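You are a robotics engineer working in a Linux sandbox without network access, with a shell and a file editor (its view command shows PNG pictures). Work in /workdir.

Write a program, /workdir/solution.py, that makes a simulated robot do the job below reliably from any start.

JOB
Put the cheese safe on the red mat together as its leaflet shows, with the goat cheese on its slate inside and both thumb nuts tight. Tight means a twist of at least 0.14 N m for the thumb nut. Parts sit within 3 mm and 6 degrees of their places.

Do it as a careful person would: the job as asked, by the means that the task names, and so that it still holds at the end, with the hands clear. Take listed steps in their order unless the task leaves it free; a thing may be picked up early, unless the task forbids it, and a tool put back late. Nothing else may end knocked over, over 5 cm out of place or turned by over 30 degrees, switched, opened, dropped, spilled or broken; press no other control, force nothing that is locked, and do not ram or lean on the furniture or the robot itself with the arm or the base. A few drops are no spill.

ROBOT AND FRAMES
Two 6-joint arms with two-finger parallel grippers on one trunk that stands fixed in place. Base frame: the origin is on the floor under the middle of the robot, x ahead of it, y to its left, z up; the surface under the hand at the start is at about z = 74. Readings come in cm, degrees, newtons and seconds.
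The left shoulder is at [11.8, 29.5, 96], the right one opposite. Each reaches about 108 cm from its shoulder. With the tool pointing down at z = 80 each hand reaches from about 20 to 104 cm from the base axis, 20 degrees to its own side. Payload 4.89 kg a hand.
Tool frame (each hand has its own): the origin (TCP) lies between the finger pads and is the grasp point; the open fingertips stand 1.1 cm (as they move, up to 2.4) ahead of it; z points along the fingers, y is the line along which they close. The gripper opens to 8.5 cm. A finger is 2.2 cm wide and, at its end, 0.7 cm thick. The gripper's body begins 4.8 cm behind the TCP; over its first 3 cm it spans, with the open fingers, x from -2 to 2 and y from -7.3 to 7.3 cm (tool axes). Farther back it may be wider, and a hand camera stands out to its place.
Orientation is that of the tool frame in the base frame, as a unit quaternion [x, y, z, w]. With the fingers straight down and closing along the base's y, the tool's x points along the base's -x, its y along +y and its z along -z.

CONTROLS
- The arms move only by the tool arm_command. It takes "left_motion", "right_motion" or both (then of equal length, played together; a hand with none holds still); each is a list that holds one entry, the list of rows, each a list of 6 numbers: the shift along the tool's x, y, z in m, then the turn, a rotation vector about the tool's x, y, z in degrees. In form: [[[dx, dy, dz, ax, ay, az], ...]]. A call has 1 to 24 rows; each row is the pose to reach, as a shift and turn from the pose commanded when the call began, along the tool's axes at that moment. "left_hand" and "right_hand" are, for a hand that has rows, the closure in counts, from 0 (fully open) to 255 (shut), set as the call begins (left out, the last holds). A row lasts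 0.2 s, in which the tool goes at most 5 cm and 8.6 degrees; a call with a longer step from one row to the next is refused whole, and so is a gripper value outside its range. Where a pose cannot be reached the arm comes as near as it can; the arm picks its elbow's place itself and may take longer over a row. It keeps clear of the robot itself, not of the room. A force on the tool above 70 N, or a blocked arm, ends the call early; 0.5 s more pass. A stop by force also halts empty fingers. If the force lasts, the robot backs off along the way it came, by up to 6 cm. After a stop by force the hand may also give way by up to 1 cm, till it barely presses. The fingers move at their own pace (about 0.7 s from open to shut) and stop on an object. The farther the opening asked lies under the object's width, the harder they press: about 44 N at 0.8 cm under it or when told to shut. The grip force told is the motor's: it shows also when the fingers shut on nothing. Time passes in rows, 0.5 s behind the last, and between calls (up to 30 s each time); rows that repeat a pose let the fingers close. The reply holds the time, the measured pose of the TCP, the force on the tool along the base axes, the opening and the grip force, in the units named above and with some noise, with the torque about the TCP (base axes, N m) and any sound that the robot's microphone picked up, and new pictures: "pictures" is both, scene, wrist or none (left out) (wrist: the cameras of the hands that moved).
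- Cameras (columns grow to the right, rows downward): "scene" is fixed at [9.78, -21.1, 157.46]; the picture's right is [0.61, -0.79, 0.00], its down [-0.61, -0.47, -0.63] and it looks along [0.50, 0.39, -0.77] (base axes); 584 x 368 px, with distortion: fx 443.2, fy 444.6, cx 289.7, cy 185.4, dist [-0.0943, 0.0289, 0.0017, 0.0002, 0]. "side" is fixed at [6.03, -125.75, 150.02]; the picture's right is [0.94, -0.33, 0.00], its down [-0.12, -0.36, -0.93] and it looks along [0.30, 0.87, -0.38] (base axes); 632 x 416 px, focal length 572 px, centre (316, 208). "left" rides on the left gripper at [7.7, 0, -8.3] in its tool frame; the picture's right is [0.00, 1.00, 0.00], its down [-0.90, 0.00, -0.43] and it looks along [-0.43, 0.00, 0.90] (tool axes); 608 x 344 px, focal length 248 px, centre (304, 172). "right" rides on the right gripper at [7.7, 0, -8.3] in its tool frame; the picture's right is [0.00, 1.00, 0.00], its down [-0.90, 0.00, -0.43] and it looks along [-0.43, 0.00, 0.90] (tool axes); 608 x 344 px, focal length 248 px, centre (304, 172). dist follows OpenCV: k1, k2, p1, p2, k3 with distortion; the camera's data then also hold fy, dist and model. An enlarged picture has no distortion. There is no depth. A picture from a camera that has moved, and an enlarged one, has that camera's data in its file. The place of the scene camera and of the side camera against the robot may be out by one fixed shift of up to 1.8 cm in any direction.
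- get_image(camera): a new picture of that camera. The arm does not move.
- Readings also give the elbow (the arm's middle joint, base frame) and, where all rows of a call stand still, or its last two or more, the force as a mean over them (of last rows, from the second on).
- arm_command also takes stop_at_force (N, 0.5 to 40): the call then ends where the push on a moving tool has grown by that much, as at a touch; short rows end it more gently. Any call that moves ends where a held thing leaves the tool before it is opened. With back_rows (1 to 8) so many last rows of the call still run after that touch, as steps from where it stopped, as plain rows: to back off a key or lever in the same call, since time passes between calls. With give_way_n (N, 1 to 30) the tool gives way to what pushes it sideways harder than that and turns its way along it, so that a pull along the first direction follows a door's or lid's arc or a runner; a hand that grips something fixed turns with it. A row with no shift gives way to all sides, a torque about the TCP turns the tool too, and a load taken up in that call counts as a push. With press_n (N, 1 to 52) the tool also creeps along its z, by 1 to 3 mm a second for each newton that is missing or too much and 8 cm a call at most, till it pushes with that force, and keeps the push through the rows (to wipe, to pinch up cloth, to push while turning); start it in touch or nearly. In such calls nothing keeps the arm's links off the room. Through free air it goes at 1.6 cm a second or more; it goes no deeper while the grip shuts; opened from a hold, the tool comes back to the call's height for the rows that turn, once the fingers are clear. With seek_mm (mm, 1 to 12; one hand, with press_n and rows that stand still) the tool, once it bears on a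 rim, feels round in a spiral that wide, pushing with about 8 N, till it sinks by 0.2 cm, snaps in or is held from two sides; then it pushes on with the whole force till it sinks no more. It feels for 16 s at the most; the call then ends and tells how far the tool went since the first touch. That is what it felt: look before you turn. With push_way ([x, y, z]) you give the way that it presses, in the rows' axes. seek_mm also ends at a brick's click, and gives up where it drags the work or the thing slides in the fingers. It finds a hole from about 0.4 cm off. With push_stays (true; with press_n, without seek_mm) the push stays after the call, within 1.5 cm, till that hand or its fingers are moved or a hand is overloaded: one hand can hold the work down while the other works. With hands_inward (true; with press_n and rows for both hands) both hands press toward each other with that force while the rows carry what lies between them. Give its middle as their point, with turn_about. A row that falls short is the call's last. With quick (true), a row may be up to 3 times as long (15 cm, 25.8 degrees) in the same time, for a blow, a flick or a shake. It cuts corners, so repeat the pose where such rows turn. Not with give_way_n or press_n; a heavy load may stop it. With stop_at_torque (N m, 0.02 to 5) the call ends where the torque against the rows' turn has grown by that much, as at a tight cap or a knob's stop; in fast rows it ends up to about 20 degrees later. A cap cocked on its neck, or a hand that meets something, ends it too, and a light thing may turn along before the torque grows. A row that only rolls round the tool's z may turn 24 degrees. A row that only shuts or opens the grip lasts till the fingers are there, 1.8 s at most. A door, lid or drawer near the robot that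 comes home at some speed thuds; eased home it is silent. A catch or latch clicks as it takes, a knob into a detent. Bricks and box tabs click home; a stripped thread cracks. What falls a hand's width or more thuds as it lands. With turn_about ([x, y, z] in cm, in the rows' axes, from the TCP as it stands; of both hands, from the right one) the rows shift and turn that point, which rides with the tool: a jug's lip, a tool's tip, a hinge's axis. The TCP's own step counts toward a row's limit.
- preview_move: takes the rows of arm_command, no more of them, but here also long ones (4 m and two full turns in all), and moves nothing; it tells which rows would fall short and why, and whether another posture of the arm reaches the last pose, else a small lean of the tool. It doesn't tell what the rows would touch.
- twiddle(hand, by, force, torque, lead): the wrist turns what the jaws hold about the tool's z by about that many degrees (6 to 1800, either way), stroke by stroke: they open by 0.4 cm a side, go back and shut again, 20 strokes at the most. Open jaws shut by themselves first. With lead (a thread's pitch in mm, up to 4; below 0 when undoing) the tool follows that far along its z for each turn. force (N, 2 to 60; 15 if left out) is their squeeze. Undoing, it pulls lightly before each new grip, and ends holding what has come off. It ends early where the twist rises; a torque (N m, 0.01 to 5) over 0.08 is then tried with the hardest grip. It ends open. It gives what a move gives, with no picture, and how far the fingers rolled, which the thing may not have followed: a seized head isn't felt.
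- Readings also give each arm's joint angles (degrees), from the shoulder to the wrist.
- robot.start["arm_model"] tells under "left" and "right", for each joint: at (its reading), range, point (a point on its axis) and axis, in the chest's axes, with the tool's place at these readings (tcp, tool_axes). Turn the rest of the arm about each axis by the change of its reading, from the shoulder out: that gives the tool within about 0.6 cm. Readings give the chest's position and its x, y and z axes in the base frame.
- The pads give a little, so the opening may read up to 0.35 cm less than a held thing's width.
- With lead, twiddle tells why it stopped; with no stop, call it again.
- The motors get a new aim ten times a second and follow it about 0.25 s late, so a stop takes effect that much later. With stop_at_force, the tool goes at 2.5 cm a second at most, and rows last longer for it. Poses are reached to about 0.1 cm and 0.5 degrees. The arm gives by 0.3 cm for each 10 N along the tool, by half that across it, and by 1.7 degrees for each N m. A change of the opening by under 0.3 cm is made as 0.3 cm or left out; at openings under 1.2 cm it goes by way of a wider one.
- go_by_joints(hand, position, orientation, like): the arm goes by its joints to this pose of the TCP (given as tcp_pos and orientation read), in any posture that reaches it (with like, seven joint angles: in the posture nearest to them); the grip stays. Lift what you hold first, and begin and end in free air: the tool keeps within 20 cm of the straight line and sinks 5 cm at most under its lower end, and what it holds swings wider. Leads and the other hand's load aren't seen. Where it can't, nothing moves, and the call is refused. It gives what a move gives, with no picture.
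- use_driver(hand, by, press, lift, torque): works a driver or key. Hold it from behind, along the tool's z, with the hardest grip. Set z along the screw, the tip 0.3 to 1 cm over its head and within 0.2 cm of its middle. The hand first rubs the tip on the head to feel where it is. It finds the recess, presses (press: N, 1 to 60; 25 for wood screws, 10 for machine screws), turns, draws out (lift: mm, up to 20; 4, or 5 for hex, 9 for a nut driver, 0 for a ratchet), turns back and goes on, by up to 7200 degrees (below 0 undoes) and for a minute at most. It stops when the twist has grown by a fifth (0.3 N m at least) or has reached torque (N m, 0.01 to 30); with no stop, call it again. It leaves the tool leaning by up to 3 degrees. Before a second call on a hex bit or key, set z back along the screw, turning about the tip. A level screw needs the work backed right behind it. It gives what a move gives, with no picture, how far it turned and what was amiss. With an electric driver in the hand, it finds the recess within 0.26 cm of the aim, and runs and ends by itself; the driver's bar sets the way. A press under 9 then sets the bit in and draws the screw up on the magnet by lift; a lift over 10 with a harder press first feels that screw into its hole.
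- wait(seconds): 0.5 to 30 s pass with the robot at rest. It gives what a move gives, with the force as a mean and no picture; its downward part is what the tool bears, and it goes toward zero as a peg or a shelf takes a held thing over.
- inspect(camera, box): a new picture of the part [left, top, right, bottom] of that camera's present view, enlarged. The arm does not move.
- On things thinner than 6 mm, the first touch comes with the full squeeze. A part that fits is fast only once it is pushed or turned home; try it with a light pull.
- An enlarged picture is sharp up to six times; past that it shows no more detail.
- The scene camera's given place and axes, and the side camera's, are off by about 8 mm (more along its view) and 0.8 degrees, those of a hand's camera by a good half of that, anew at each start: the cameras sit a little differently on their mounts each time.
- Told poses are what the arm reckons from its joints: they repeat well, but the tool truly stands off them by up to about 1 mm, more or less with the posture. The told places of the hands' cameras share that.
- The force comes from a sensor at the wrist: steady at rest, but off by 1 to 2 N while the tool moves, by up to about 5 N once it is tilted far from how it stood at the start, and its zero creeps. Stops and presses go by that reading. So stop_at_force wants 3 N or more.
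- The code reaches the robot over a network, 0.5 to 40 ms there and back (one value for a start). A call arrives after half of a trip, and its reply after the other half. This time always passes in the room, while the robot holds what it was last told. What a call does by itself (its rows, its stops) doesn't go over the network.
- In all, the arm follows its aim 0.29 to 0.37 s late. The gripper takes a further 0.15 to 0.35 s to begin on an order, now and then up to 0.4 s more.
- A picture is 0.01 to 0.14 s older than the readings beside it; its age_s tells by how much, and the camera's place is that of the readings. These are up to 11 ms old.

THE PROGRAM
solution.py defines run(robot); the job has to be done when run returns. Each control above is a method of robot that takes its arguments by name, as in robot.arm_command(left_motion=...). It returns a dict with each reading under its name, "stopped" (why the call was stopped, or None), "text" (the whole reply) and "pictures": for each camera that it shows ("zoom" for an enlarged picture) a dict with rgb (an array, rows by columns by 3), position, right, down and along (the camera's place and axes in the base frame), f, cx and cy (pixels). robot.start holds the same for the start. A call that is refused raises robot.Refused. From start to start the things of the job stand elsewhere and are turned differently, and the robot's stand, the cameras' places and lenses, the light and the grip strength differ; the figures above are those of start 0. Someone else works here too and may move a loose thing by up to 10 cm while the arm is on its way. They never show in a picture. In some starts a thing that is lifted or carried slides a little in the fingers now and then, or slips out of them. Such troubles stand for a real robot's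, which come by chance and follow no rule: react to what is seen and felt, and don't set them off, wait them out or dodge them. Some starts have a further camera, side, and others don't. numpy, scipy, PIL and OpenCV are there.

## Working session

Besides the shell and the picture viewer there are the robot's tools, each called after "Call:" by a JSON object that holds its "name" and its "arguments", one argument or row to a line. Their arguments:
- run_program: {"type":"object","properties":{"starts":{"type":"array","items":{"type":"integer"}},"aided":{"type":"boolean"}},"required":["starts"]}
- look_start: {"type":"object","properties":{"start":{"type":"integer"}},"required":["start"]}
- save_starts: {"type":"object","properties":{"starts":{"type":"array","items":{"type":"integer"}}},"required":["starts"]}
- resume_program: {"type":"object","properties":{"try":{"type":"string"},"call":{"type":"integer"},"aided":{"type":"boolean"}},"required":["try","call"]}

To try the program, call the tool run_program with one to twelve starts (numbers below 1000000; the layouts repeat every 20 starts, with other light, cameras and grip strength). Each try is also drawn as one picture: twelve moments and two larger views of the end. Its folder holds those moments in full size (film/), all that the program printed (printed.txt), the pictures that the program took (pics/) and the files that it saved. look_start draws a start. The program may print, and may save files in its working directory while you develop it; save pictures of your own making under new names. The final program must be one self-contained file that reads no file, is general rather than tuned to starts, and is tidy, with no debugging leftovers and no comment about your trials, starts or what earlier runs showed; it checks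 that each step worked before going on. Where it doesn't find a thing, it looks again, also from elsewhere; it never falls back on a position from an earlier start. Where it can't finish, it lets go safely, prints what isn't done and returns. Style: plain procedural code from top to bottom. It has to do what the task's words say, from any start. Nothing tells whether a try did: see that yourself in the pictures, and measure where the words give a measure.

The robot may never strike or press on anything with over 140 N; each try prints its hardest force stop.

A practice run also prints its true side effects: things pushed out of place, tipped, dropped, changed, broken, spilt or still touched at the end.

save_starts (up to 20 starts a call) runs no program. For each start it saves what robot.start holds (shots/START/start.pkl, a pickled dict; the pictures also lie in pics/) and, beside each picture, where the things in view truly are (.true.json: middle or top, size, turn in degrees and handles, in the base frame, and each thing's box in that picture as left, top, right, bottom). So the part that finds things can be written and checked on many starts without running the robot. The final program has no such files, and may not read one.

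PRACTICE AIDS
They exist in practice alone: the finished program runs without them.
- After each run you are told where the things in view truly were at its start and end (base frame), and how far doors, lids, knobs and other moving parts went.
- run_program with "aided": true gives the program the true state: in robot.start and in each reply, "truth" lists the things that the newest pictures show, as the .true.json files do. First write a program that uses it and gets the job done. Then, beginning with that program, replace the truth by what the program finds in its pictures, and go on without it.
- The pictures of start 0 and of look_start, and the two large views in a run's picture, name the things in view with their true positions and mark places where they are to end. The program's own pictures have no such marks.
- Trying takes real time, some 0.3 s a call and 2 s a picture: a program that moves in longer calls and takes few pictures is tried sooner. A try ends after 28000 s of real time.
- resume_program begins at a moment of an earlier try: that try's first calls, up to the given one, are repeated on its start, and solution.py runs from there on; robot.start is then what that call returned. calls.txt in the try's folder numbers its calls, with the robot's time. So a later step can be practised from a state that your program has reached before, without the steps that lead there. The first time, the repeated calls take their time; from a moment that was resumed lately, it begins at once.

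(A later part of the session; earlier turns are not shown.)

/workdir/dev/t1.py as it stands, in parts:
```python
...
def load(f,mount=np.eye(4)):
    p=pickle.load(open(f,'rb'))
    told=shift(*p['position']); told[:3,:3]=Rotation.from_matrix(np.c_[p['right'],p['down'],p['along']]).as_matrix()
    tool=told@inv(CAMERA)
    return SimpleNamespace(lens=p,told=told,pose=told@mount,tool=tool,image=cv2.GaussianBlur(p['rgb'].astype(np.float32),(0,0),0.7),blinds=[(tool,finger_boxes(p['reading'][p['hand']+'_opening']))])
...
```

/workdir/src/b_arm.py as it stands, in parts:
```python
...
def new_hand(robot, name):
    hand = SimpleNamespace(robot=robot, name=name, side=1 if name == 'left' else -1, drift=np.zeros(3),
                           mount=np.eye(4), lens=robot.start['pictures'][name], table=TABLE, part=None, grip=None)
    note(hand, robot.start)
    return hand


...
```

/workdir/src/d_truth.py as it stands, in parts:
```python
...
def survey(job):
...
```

View /workdir/pics/m1.png

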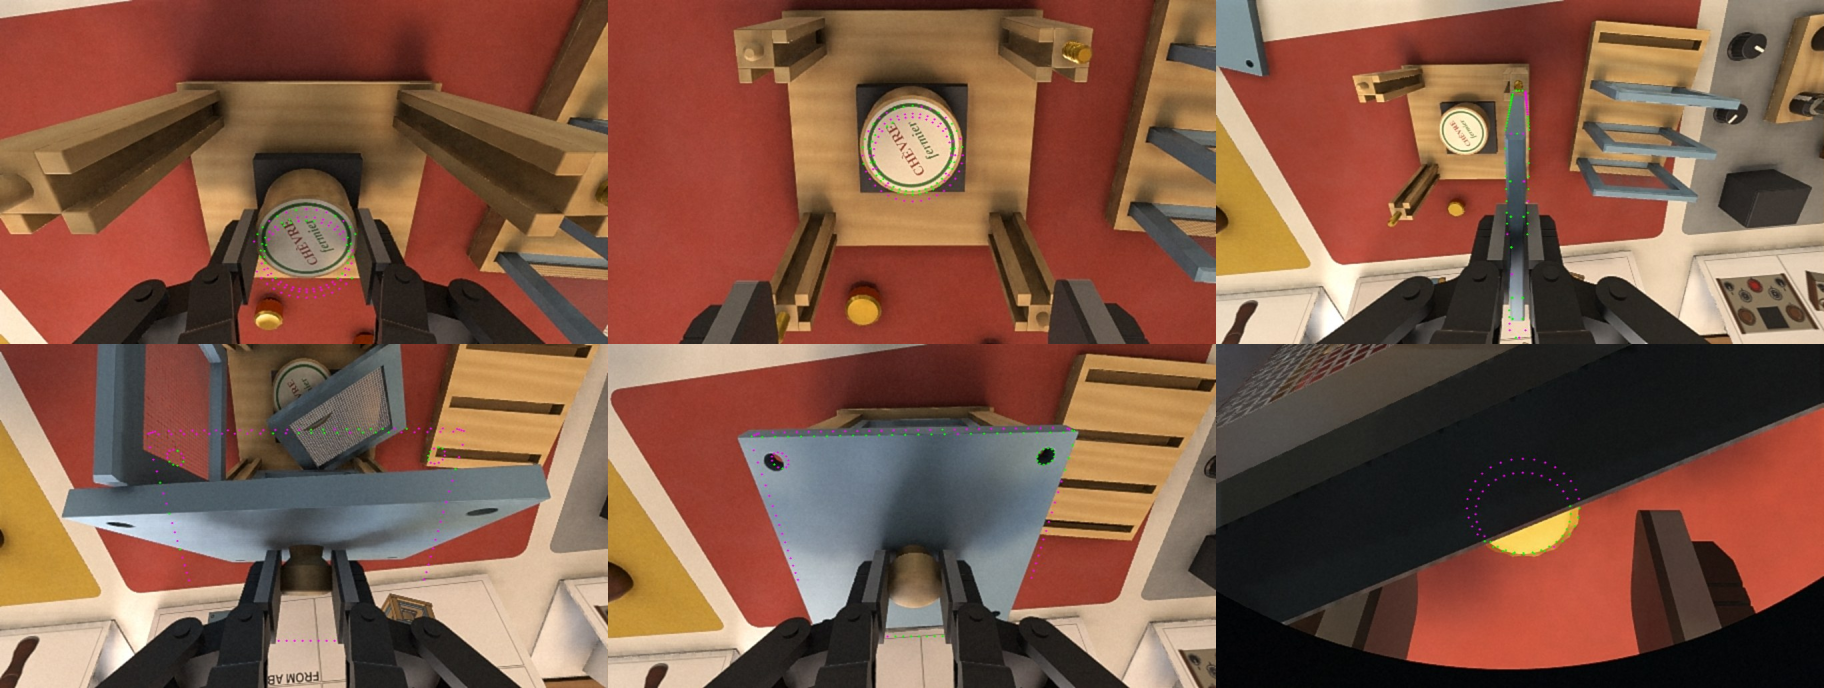

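```bash
cd /workdir; python - <<'EOF'
import pickle,cv2,numpy as np
rows=[]
for s in (2,3):
    vs,tr=pickle.load(open(f'runs/014_start{s}/survey.pkl','rb'))
    ims=[v['lens']['rgb'][:,:,::-1] for v in vs]; rows+=[np.hstack(ims[:3]),np.hstack(ims[3:])]
cv2.imwrite('pics/m1.png',np.vstack(rows))
EOF
cat > dev/x3.py <<'EOF'

def run(robot):
    job = SimpleNamespace(hands=[new_hand(robot, name) for name in ('left', 'right')], placed=[])
    survey(job)
EOF
```

```text
(no output)
```

View /workdir/pics/m1.png

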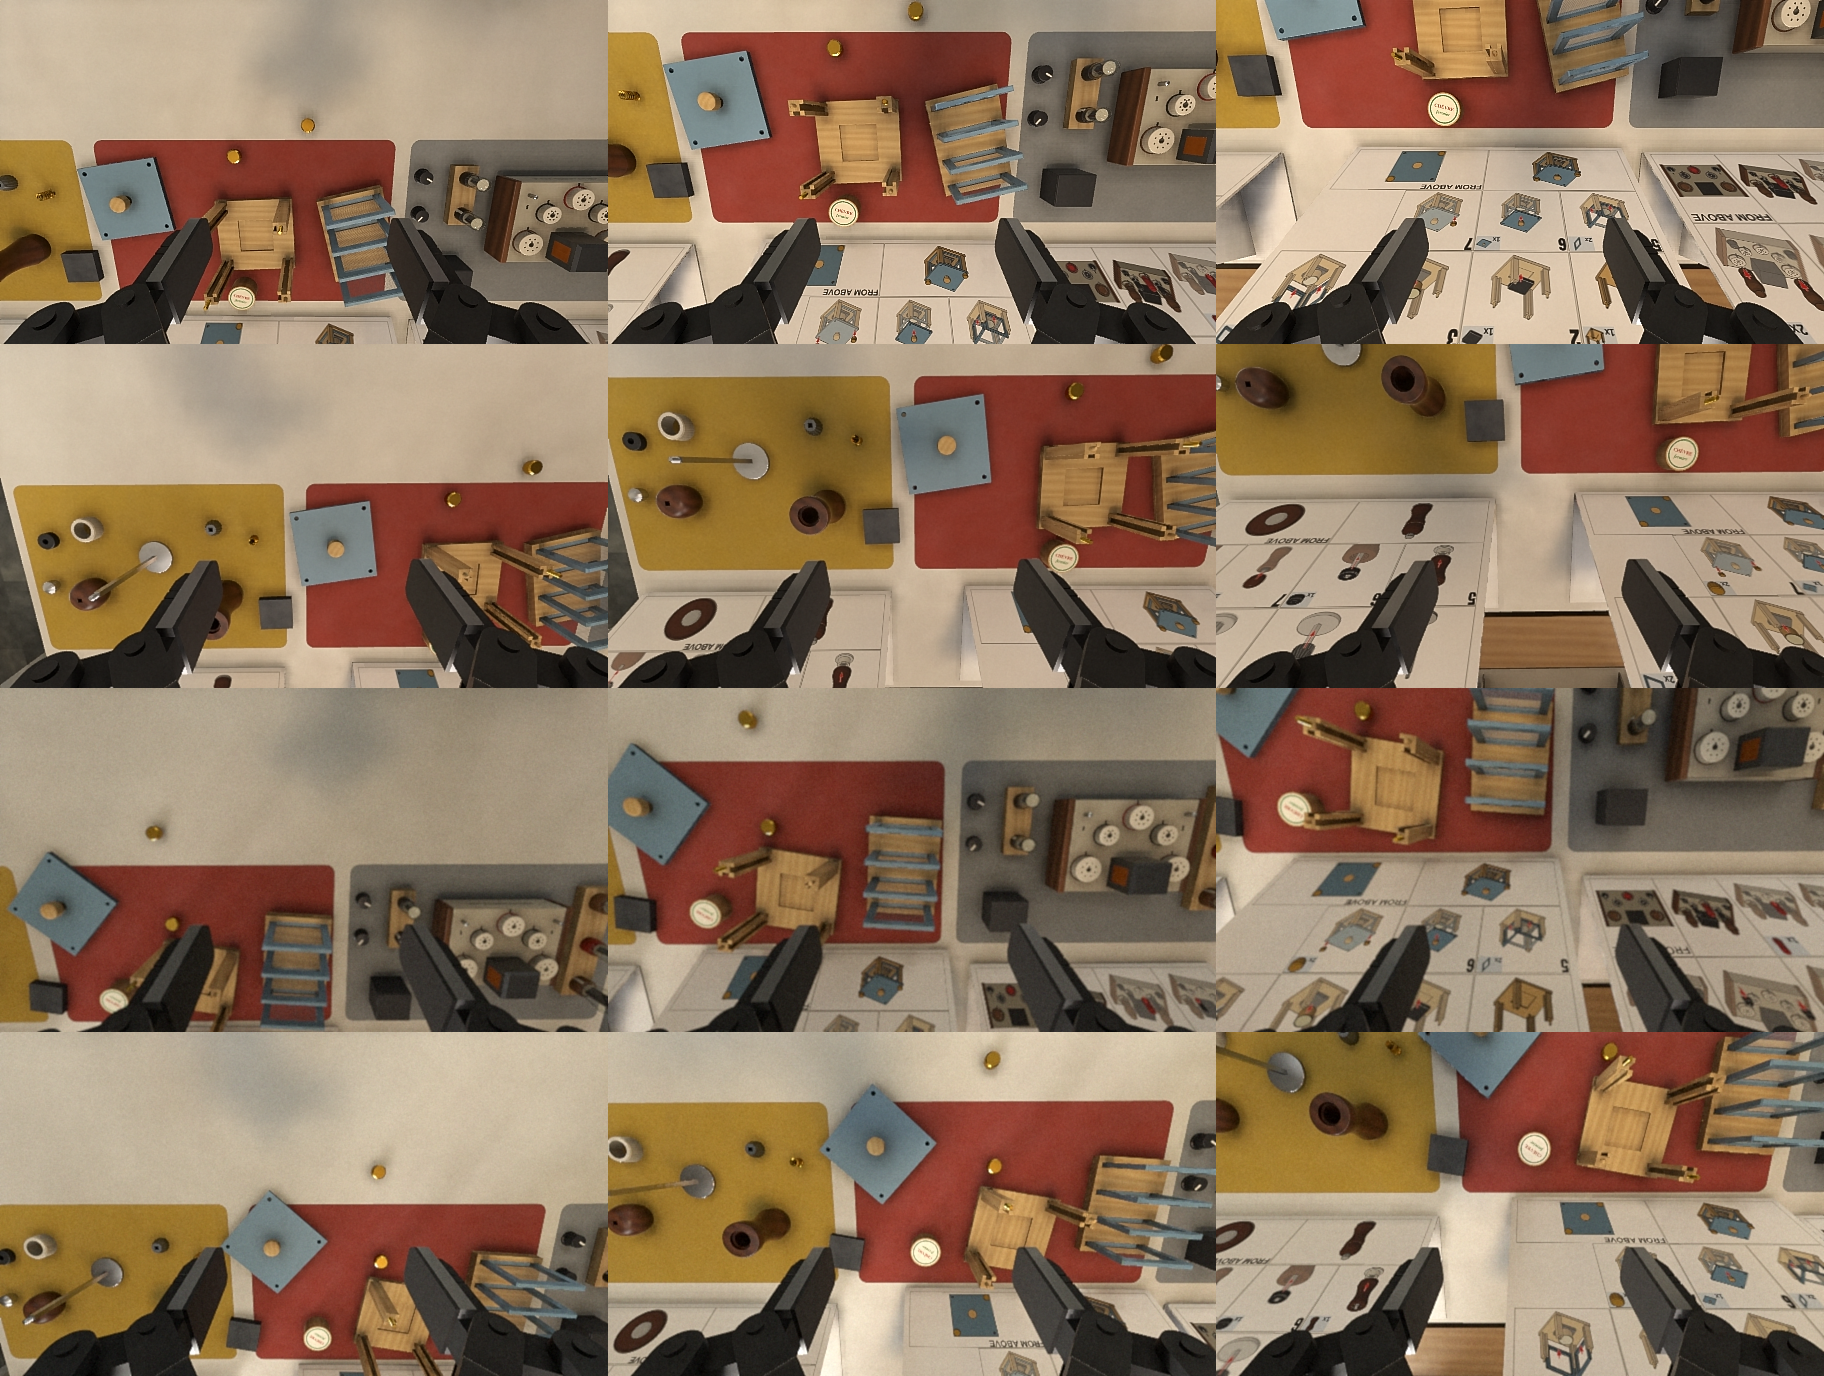

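```bash
cd /workdir; ls; ls src dev runs; cat dev/build.sh; cat src/a_base.py
```

```text
dev
pics
runs
shots
solution.py
src
start0
dev:
build.sh
fit0.py
he0.pkl
lib0.py
mont.py
t1.py
x1.py
x2.py
x3.py

runs:
002_start0
003_start0
004_start0
005_start0
006_start0
007_start0
008_start0
008_start1
009_start0
010_start0
011_start0
012_start0
013_start0
014_start1
014_start2
014_start3
014_start4
014_start5
014_start6

src:
a_base.py
b_arm.py
c_see.py
d_truth.py
e_steps.py
z_debug.py
cd /workdir; cat src/a_base.py src/b_arm.py src/c_see.py src/${1:-d_truth}.py src/e_steps.py src/z_debug.py > solution.py; python -c "import solution"; date
"""Puts the cheese safe together: slate, cheese, four gauze panels, roof and two thumb nuts.

Lengths are in cm, angles in degrees, and a pose is a 4 x 4 matrix. A part's origin is the middle of its foot.
"""
from itertools import product
from types import SimpleNamespace

import cv2
import numpy as np
from numpy.linalg import inv, norm
from scipy.spatial.transform import Rotation


# ---------------------------------------------------------------- poses

def shift(x=0.0, y=0.0, z=0.0):
    pose = np.eye(4)
    pose[:3, 3] = x, y, z
    return pose


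def turn(x=0.0, y=0.0, z=0.0):
    pose = np.eye(4)
    pose[:3, :3] = Rotation.from_rotvec([x, y, z], degrees=True).as_matrix()
    return pose


def from_vector(vector):
    return shift(*vector[:3]) @ turn(*vector[3:])


def to_vector(pose):
    return np.r_[pose[:3, 3], Rotation.from_matrix(pose[:3, :3]).as_rotvec(degrees=True)]


def apply(pose, points):
    return np.asarray(points, float) @ pose[:3, :3].T + pose[:3, 3]


def yaw_of(pose):
    return np.degrees(np.arctan2(pose[1, 0] - pose[0, 1], pose[0, 0] + pose[1, 1]))


def wrap(angle, period=360):
    return (angle + period / 2) % period - period / 2


def apart(one, other):
    return norm(one[:2, 3] - other[:2, 3])


def at_height(pose, z):
    return shift(z=z - pose[2, 3]) @ pose


# ---------------------------------------------------------------- the robot

TABLE = 74.0
TRAVEL_HEIGHT = 97.5
DOWN = turn(y=180)
CAMERA = shift(7.7, 0, -8.3) @ turn(y=-25.54) @ turn(z=90)
OPEN = 8.5


def tips_ahead(opening):
    """How far the fingertips stand ahead of the TCP."""
    return np.interp(opening, [1.1, 2.5, 4.5, 6.5, 8.5], [2.43, 2.39, 2.18, 1.75, 1.1])


def finger_boxes(opening):
    inner, tip = opening / 2, tips_ahead(opening)
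    half = [box(-1.25, 1.25, inner - 0.1, inner + 1.3, -2.0, tip + 0.15),
            box(-2.0, 2.0, inner + 0.1, inner + 3.0, -5.0, tip - 3.6),
            box(-2.0, 2.0, inner + 0.1, 7.3, -9.0, -3.5)]
    return np.array(half + [moved_box(turn(z=180), b) for b in half])


# ---------------------------------------------------------------- the parts
# An edge sample is a point, the edge's direction and the extents of the two faces that meet there.

def box(x0, x1, y0, y1, z0, z1):
    return np.array([[x0, y0, z0], [x1, y1, z1]], float)


def slab(half_x, half_y, z0, z1):
    return box(-half_x, half_x, -half_y, half_y, z0, z1)


def moved_box(pose, corners):
    return np.sort(apply(pose, corners), axis=0)


def box_edges(corners, most=16):
    size, samples = corners[1] - corners[0], []
    for axis, end_a, end_b in product(range(3), (0, 1), (0, 1)):
        along, a, b = np.roll(np.diag(size), -axis, axis=0)
        count = int(np.clip(size[axis] / 0.2, 2, most))
        for s in (np.arange(count) + 1) / (count + 1) if size[axis] else ():
            point = corners[0] + s * along + end_a * a + end_b * b
            samples.append([point, along / size[axis], a * (1 - 2 * end_a), b * (1 - 2 * end_b)])
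    return np.array(samples)


def ring_edges(radius, z, count, x=0.0, y=0.0):
    angles = np.linspace(0, 2 * np.pi, count, endpoint=False)
    out = np.c_[np.cos(angles), np.sin(angles), np.zeros(count)]
    return np.stack([radius * out + (x, y, z), np.cross((0, 0, 1), out), 0 * out, 0 * out], axis=1)


def make_part(name, solids, edges, **facts):
    return SimpleNamespace(name=name, solids=np.array(solids), edges=np.vstack(edges), **facts)


QUARTERS = (0, 90, 180, 270)
POST = 5.45
POST_TOP = 9.8
STUD_TOP = 11.4
ROOF_PLATE = 0.85
CORNERS = [(POST, POST), (-POST, POST), (-POST, -POST), (POST, -POST)]
BASE = slab(6.4, 6.4, 0, 1.2)
POSTS = [moved_box(turn(z=quarter), piece) for quarter in QUARTERS for piece in (
    box(4.8, 6.1, 4.8, 6.1, 1.2, POST_TOP), box(4.3, 4.85, 4.3, 4.85, 1.2, POST_TOP),
    box(4.3, 4.8, 5.65, 6.1, 1.2, POST_TOP), box(5.65, 6.1, 4.3, 4.8, 1.2, POST_TOP))]
PINS = [moved_box(shift(x, y), slab(0.33, 0.33, POST_TOP, STUD_TOP)) for x, y in CORNERS]

FRAME = make_part(
    'frame', [BASE] + POSTS + PINS,
    [box_edges(BASE, 24), box_edges(slab(2.86, 2.86, 1.2, 1.2), 6)] + [box_edges(b, 7) for b in POSTS],
    period=90, top=STUD_TOP)
SLATE = make_part(
    'slate', [slab(2.8, 2.8, 0.1, 1.3)], [box_edges(slab(2.8, 2.8, 0.1, 1.3), 20)],
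    period=90, top=1.3, width=5.6, gape=7.0, squeeze=1.0, tips=0.3)
CHEESE = make_part(
    'cheese', [slab(1.7, 1.7, 0, 2.8)], [ring_edges(radius, 2.8, 36) for radius in (1.85, 2.02, 2.38)],
    period=0, top=2.8, width=4.75, gape=6.4, squeeze=0.3, tips=0.5)
PANEL = make_part(
    'panel', [slab(4.75, 0.35, 0.14, 8.36), slab(4.61, 0.21, 0, 8.5)],
    [box_edges(slab(4.75, 0.35, 0.14, 8.36), 20), box_edges(slab(4.61, 0.21, 8.5, 8.5), 6)]
    + [box_edges(box(-3.55, 3.55, y, y, 1.05, 7.45), 4) for y in (-0.35, 0.35)],
    period=180, top=8.5, width=0.7, gape=2.6, squeeze=0.7, tips=6.0)
ROOF = make_part(
    'roof', [slab(6.4, 6.4, 0, ROOF_PLATE), slab(1.3, 1.3, ROOF_PLATE, 3.2)],
    [box_edges(slab(6.4, 6.4, 0, ROOF_PLATE), 24)] + [ring_edges(0.34, ROOF_PLATE, 12, x, y) for x, y in CORNERS],
    period=90, top=3.2, width=2.6, gape=4.6, squeeze=1.2, tips=1.25)
NUT = make_part(
    'thumb nut', [slab(0.7, 0.7, 0, 1.4)], [ring_edges(0.9, 1.6, 32), ring_edges(1.08, 1.4, 32)],
    period=0, top=1.6, width=2.16, gape=3.8, squeeze=1.0, tips=0.35)
```

```bash
cd /workdir; cat src/b_arm.py; cat src/c_see.py
```

```text
# ---------------------------------------------------------------- moving an arm

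def new_hand(robot, name):
    hand = SimpleNamespace(robot=robot, name=name, side=1 if name == 'left' else -1, drift=np.zeros(3),
                           mount=np.eye(4), lens=robot.start['pictures'][name], table=TABLE, part=None, grip=None)
    note(hand, robot.start)
    return hand


def note(hand, reply):
    """Takes over the hand's readings."""
    hand.tool = shift(*(reply[hand.name + '_tcp_pos'] + hand.drift))
    hand.tool[:3, :3] = Rotation.from_quat(reply[hand.name + '_orientation']).as_matrix()
    hand.opening = reply[hand.name + '_opening']
    hand.reply = reply
    return reply


def arm_plane(hand, tool):
    """The heading of the plane in which the arm folds at this pose, and the reach that it has to spare."""
    x, y, z = apply(tool, (0, 0, -24.2)) - (6, 42 * hand.side, 96)
    distance = max(np.hypot(x, y), 14)
    heading = np.degrees(np.arctan2(y, x) + hand.side * np.arcsin(13.3 / distance))
    return heading, 81.7 - np.hypot(np.sqrt(distance ** 2 - 13.3 ** 2) - 10, z)


def spare_reach(hand, tool):
    return arm_plane(hand, tool)[1]


def wrist_roll(hand, tool):
    return wrap(yaw_of(tool @ DOWN) - arm_plane(hand, tool)[0])


def play(hand, poses, **options):
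    rows = [to_vector(inv(hand.tool) @ pose) / (100, 100, 100, 1, 1, 1) for pose in poses]
    return note(hand, hand.robot.arm_command(**{hand.name + '_motion': [np.array(rows).tolist()]}, **options))


def line(hand, goal, step):
    """Poses on the straight way to the goal. The wrist never rolls through the end of its range."""
    start = hand.tool
    yaw0, yaw1 = (arm_plane(hand, pose)[0] + wrist_roll(hand, pose) for pose in (start, goal))
    lean = to_vector(inv(turn(z=-yaw0) @ start) @ turn(z=-yaw1) @ goal)[3:]
    way = goal[:3, 3] - start[:3, 3]
    count = int(max(norm(way) / step, (abs(yaw1 - yaw0) + norm(lean)) / 8)) + 1
    poses = []
    for s in np.arange(1, count + 1) / count:
        poses.append(turn(z=s * (yaw1 - yaw0)) @ start @ turn(*(s * lean)))
        poses[-1][:3, 3] = start[:3, 3] + s * way
    return poses


def move(hand, goal, step=4.0, **options):
    """Moves straight to the goal. Tells whether it got there without being stopped."""
    for _ in range(12):
        poses = line(hand, goal, step)
        last = len(poses) <= 21
        if play(hand, poses + [goal] * 2 if last else poses[:20], **options)['stopped']:
            return False
        if last:
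            return norm(hand.tool[:3, 3] - goal[:3, 3]) < 0.6
    return False


def travel(hand, goal):
    """Goes to the goal over the top of everything on the table."""
    if apart(hand.tool, goal) > 1.5 or norm(to_vector(inv(hand.tool) @ goal)[3:]) > 10:
        if hand.tool[2, 3] < TRAVEL_HEIGHT - 0.5:
            move(hand, at_height(hand.tool, TRAVEL_HEIGHT), 2.5)
        if goal[2, 3] < TRAVEL_HEIGHT - 0.5:
            move(hand, at_height(goal, TRAVEL_HEIGHT))
    return move(hand, goal, 3.0)


def settle(hand, goal, points, within):
    """Lands on the goal again and again until the points (tool axes) are that near their places, seen from above."""
    for attempt in range(16):
        miss = apply(goal, points) - apply(hand.tool, points)
        if norm(miss[:, :2], axis=1).max() < within * (1 + attempt / 10) and abs(miss[:, 2].mean()) < 0.15:
            return
        angle = 2.4 * attempt
        aside = shift(0.3 * np.cos(angle), 0.3 * np.sin(angle), 0.4) @ goal @ turn(np.sin(angle), np.cos(angle), 1.5)
        play(hand, [aside, aside, goal, goal, goal])


def lower(hand, z, step, force=4.0):
    """Goes straight down to that height, or until it touches. Tells whether it got there."""
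    return move(hand, at_height(hand.tool, z), step, stop_at_force=force)


def set_fingers(hand, opening):
    counts = int(np.clip(round((OPEN - opening) * 30), 0, 255))
    play(hand, [hand.tool] * 6, **{hand.name + '_hand': counts})


def park(hand):
    travel(hand, shift(38, 48 * hand.side, 106) @ DOWN)


# ---------------------------------------------------------------- measuring in pictures

def look(hand, points=None):
    """A picture of the hand's camera; with points, an enlarged one of the region that they span."""
    if points is None:
        reply = hand.robot.get_image(camera=hand.name)
        picture = reply['pictures'][hand.name]
    else:
        height, width = hand.lens['rgb'].shape[:2]
        spots = project(hand.lens, apply(inv(hand.tool @ CAMERA @ hand.mount), points))
        half = np.clip(np.ptp(spots, axis=0) / 2 + 4, (width / 12, height / 12), (width / 2, height / 2))
        middle = np.clip((spots.min(0) + spots.max(0)) / 2, half, (width, height) - half)
        reply = hand.robot.inspect(camera=hand.name, box=[int(v) for v in (*(middle - half), *(middle + half))])
        picture = reply['pictures']['zoom']
    told = shift(*picture['position'])
    told[:3, :3] = Rotation.from_matrix(np.c_[picture['right'], picture['down'], picture['along']]).as_matrix()
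    tool = told @ inv(CAMERA)
    hand.drift += tool[:3, 3] - hand.tool[:3, 3]
    hand.tool = tool
    hand.seen = reply
    return SimpleNamespace(lens=picture, told=told, pose=told @ hand.mount, tool=tool,
                           image=cv2.GaussianBlur(picture['rgb'].astype(np.float32), (0, 0), 0.7),
                           blinds=[(tool, finger_boxes(hand.opening))])


def project(lens, points):
    """Pixels of points that are given in the camera's axes."""
    return lens['f'] * points[..., :2] / np.maximum(points[..., 2:], 0.5) + (lens['cx'], lens['cy'])


def sample(image, spots):
    spots = (spots - 0.5).astype(np.float32)
    return cv2.remap(image, spots[..., 0], spots[..., 1], cv2.INTER_CUBIC, borderMode=cv2.BORDER_REPLICATE)


def in_sight(view, points, blinds=(), margin=3):
    """Which points lie in the picture with none of the blinds, each a pose and its boxes, in front of them."""
    spots = project(view.lens, apply(inv(view.pose), points))
    seen = ((spots > margin) & (spots < np.array(view.image.shape[1::-1]) - margin)).all(axis=1)
    for pose, boxes in [*view.blinds, *blinds]:
        local = apply(inv(pose), points)[:, None]
        ray = apply(inv(pose), view.pose[:3, 3]) - local + 1e-9
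        near, far = (boxes[:, 0] + 0.012 - local) / ray, (boxes[:, 1] - 0.012 - local) / ray
        enter, leave = np.minimum(near, far).max(axis=2), np.maximum(near, far).min(axis=2)
        seen &= ~((leave > np.maximum(enter, 0)) & (enter < 1)).any(axis=1)
    return seen


def visible_edges(view, part, pose, blinds=()):
    """The part's edge points that show clearly, their pixels and normals, and the pixels to a cm there."""
    edges = part.edges[in_sight(view, apply(pose, part.edges[:, 0]), [(pose, part.solids), *blinds])]
    to_camera = inv(view.pose) @ pose
    spots, ahead, beyond_a, beyond_b = (project(view.lens, apply(to_camera, edges[:, 0] + offset))
                                        for offset in (0, 0.01 * edges[:, 1], edges[:, 2], edges[:, 3]))
    normals = (ahead - spots)[:, ::-1] * (1, -1) / (norm(ahead - spots, axis=1, keepdims=True) + 1e-9)
    clear = np.ones(len(edges), bool)
    to_eye = inv(to_camera)[:3, 3] - edges[:, 0]
    for beyond, inward in ((beyond_a, edges[:, 3]), (beyond_b, edges[:, 2])):
        faces_us = (inward * to_eye).sum(axis=1) < 0
        clear &= ~(faces_us & (abs(((beyond - spots) * normals).sum(axis=1)) < 3))
    scale = view.lens['f'] / apply(to_camera, edges[:, 0])[:, 2]
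    return edges[clear, 0], spots[clear], normals[clear], scale[clear]


def match_edges(view, part, pose, span, blinds):
    """Pairs each visible edge point with the best edge in the picture within span (cm) across it."""
    points, spots, normals, scale = visible_edges(view, part, pose, blinds)
    if len(points) < 5:
        return None
    reach = np.maximum(span * scale, 1.5)
    steps = np.arange(-np.ceil(reach.max()) - 2, np.ceil(reach.max()) + 2.1, 0.5)
    across = spots[:, None] + steps[:, None] * normals[:, None]
    profile = sum(sample(view.image, across + k * normals[:, None, ::-1] * (1, -1)) for k in (-1.5, 0, 1.5)) / 3
    slope, steps = norm(profile[:, 2:] - profile[:, :-2], axis=2), steps[2:-2]
    before, here, after = slope[:, :-2], slope[:, 1:-1], slope[:, 2:]
    peaks = here * ((here >= before) & (here > after) & (abs(steps) <= reach[:, None]))
    best = np.arange(len(points)), (peaks * np.exp(-(steps / reach[:, None]) ** 2)).argmax(axis=1)
    bend = np.minimum(before[best] - 2 * here[best] + after[best], -1e-6)
    offset = steps[best[1]] + np.clip(0.25 * (before[best] - after[best]) / bend, -0.5, 0.5)
    return SimpleNamespace(view=view, points=points, spots=spots + offset[:, None] * normals, normals=normals,
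                           scale=scale, weight=np.clip((peaks[best] - 3) / 12, 0, 1))


def edge_errors(match, camera, pose):
    spots = project(match.view.lens, apply(inv(camera) @ pose, match.points))
    return ((spots - match.spots) * match.normals).sum(axis=1) / match.scale


def solve(matches, errors_of, values, slack, span):
    """Robust least squares. The values are expected at zero, give or take their slack."""
    trust = np.concatenate([m.weight * 30 / max(len(m.points), 100) / (0.015 ** 2 + (0.4 / m.scale) ** 2)
                            for m in matches])
    prior = np.diag(1 / np.square(slack))
    errors = errors_of(values)
    slopes = np.array([errors_of(values + 1e-4 * unit) - errors for unit in np.eye(len(values))]).T / 1e-4
    change = np.zeros(len(values))
    for _ in range(6):
        weighted = slopes.T * trust / (1 + ((errors + slopes @ change) / (0.35 * span)) ** 2)
        change = -np.linalg.solve(weighted @ slopes + prior, weighted @ errors + prior @ values)
    return values + change


def fit(views, part, guess, slack, blinds=(), spans=(0.35, 0.2, 0.1, 0.06, 0.06)):
    """Lays the part's edges on those in the pictures. Gives its pose, the share of edges found, and the matches."""
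    values = np.zeros(6)
    for span in spans:
        matches = [match_edges(view, part, guess @ from_vector(values), span, blinds) for view in views]
        matches = [match for match in matches if match]
        if not matches:
            return guess, 0.0, []
        values = solve(matches, lambda v: np.concatenate(
            [edge_errors(m, m.view.pose, guess @ from_vector(v)) for m in matches]), values, slack, span)
    pose = guess @ from_vector(values)
    found = [(m.weight > 0.15) & (abs(edge_errors(m, m.view.pose, pose)) < 0.03 + 0.5 / m.scale) for m in matches]
    return pose, np.concatenate(found).mean(), matches


def edge_field(view, blur):
    """For each pixel, how clearly an edge runs near it, with twice its normal's angle as the phase."""
    dx, dy = (cv2.Sobel(view.image, cv2.CV_32F, *order, scale=1 / 8) for order in ((1, 0), (0, 1)))
    field = np.dstack([(dx * dx - dy * dy).sum(2), 2 * (dx * dy).sum(2)]) / ((dx * dx + dy * dy).sum(2) + 50)[..., None]
    field = cv2.GaussianBlur(field, (0, 0), blur)
    return field[..., 0] + 1j * field[..., 1]


def seek(view, part, guess, radius, swing, blinds=(), step=0.2, axis=2):
    """Tries turns of the guess about one of its axes, with shifts across it. Gives the pose whose edges fit best."""
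    pixels = step * view.lens['f'] / max(apply(inv(view.pose), guess[:3, 3])[2], 5)
    field = edge_field(view, max(0.5 * pixels, 0.6))
    ticks = step * np.arange(-round(radius / step), round(radius / step) + 1)
    offsets = np.insert([pair for pair in product(ticks, ticks) if norm(pair) < radius + 0.01], axis, 0, axis=1)
    stride = np.degrees(1.5 * step / abs(part.edges[:, 0]).max())
    turns = int(swing / stride + 0.5)
    best = -1.0, guess
    for angle in stride * np.arange(-turns, turns + 1):
        pose = guess @ turn(*(angle * np.eye(3)[axis]))
        points, _, normals, _ = visible_edges(view, part, pose, blinds)
        if len(points) < 5:
            continue
        few = slice(None, None, len(points) // 200 + 1)
        spots = project(view.lens, apply(inv(view.pose) @ pose, points[few] + offsets[:, None])).astype(int)
        seen = field[spots[..., 1].clip(0, field.shape[0] - 1), spots[..., 0].clip(0, field.shape[1] - 1)]
        scores = (seen * (normals[few, 0] - 1j * normals[few, 1]) ** 2).real.mean(axis=1)
        if scores.max() > best[0]:
            best = scores.max(), pose @ shift(*offsets[scores.argmax()])
    return best[1]


def outline(part, pose, margin=0.0):
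    """The corners of a box round the part."""
    low, high = part.edges[:, 0].min(axis=0) - margin, part.edges[:, 0].max(axis=0) + margin
    return apply(pose, list(product(*zip(low, high))))


def eye_pose(target, distance, yaw, slant):
    """The tool's pose from which the camera looks at the target, slanting away from straight down."""
    camera = shift(*target) @ turn(z=yaw) @ turn(y=-slant) @ DOWN @ shift(z=-distance) @ turn(z=90)
    return camera @ inv(CAMERA)
```

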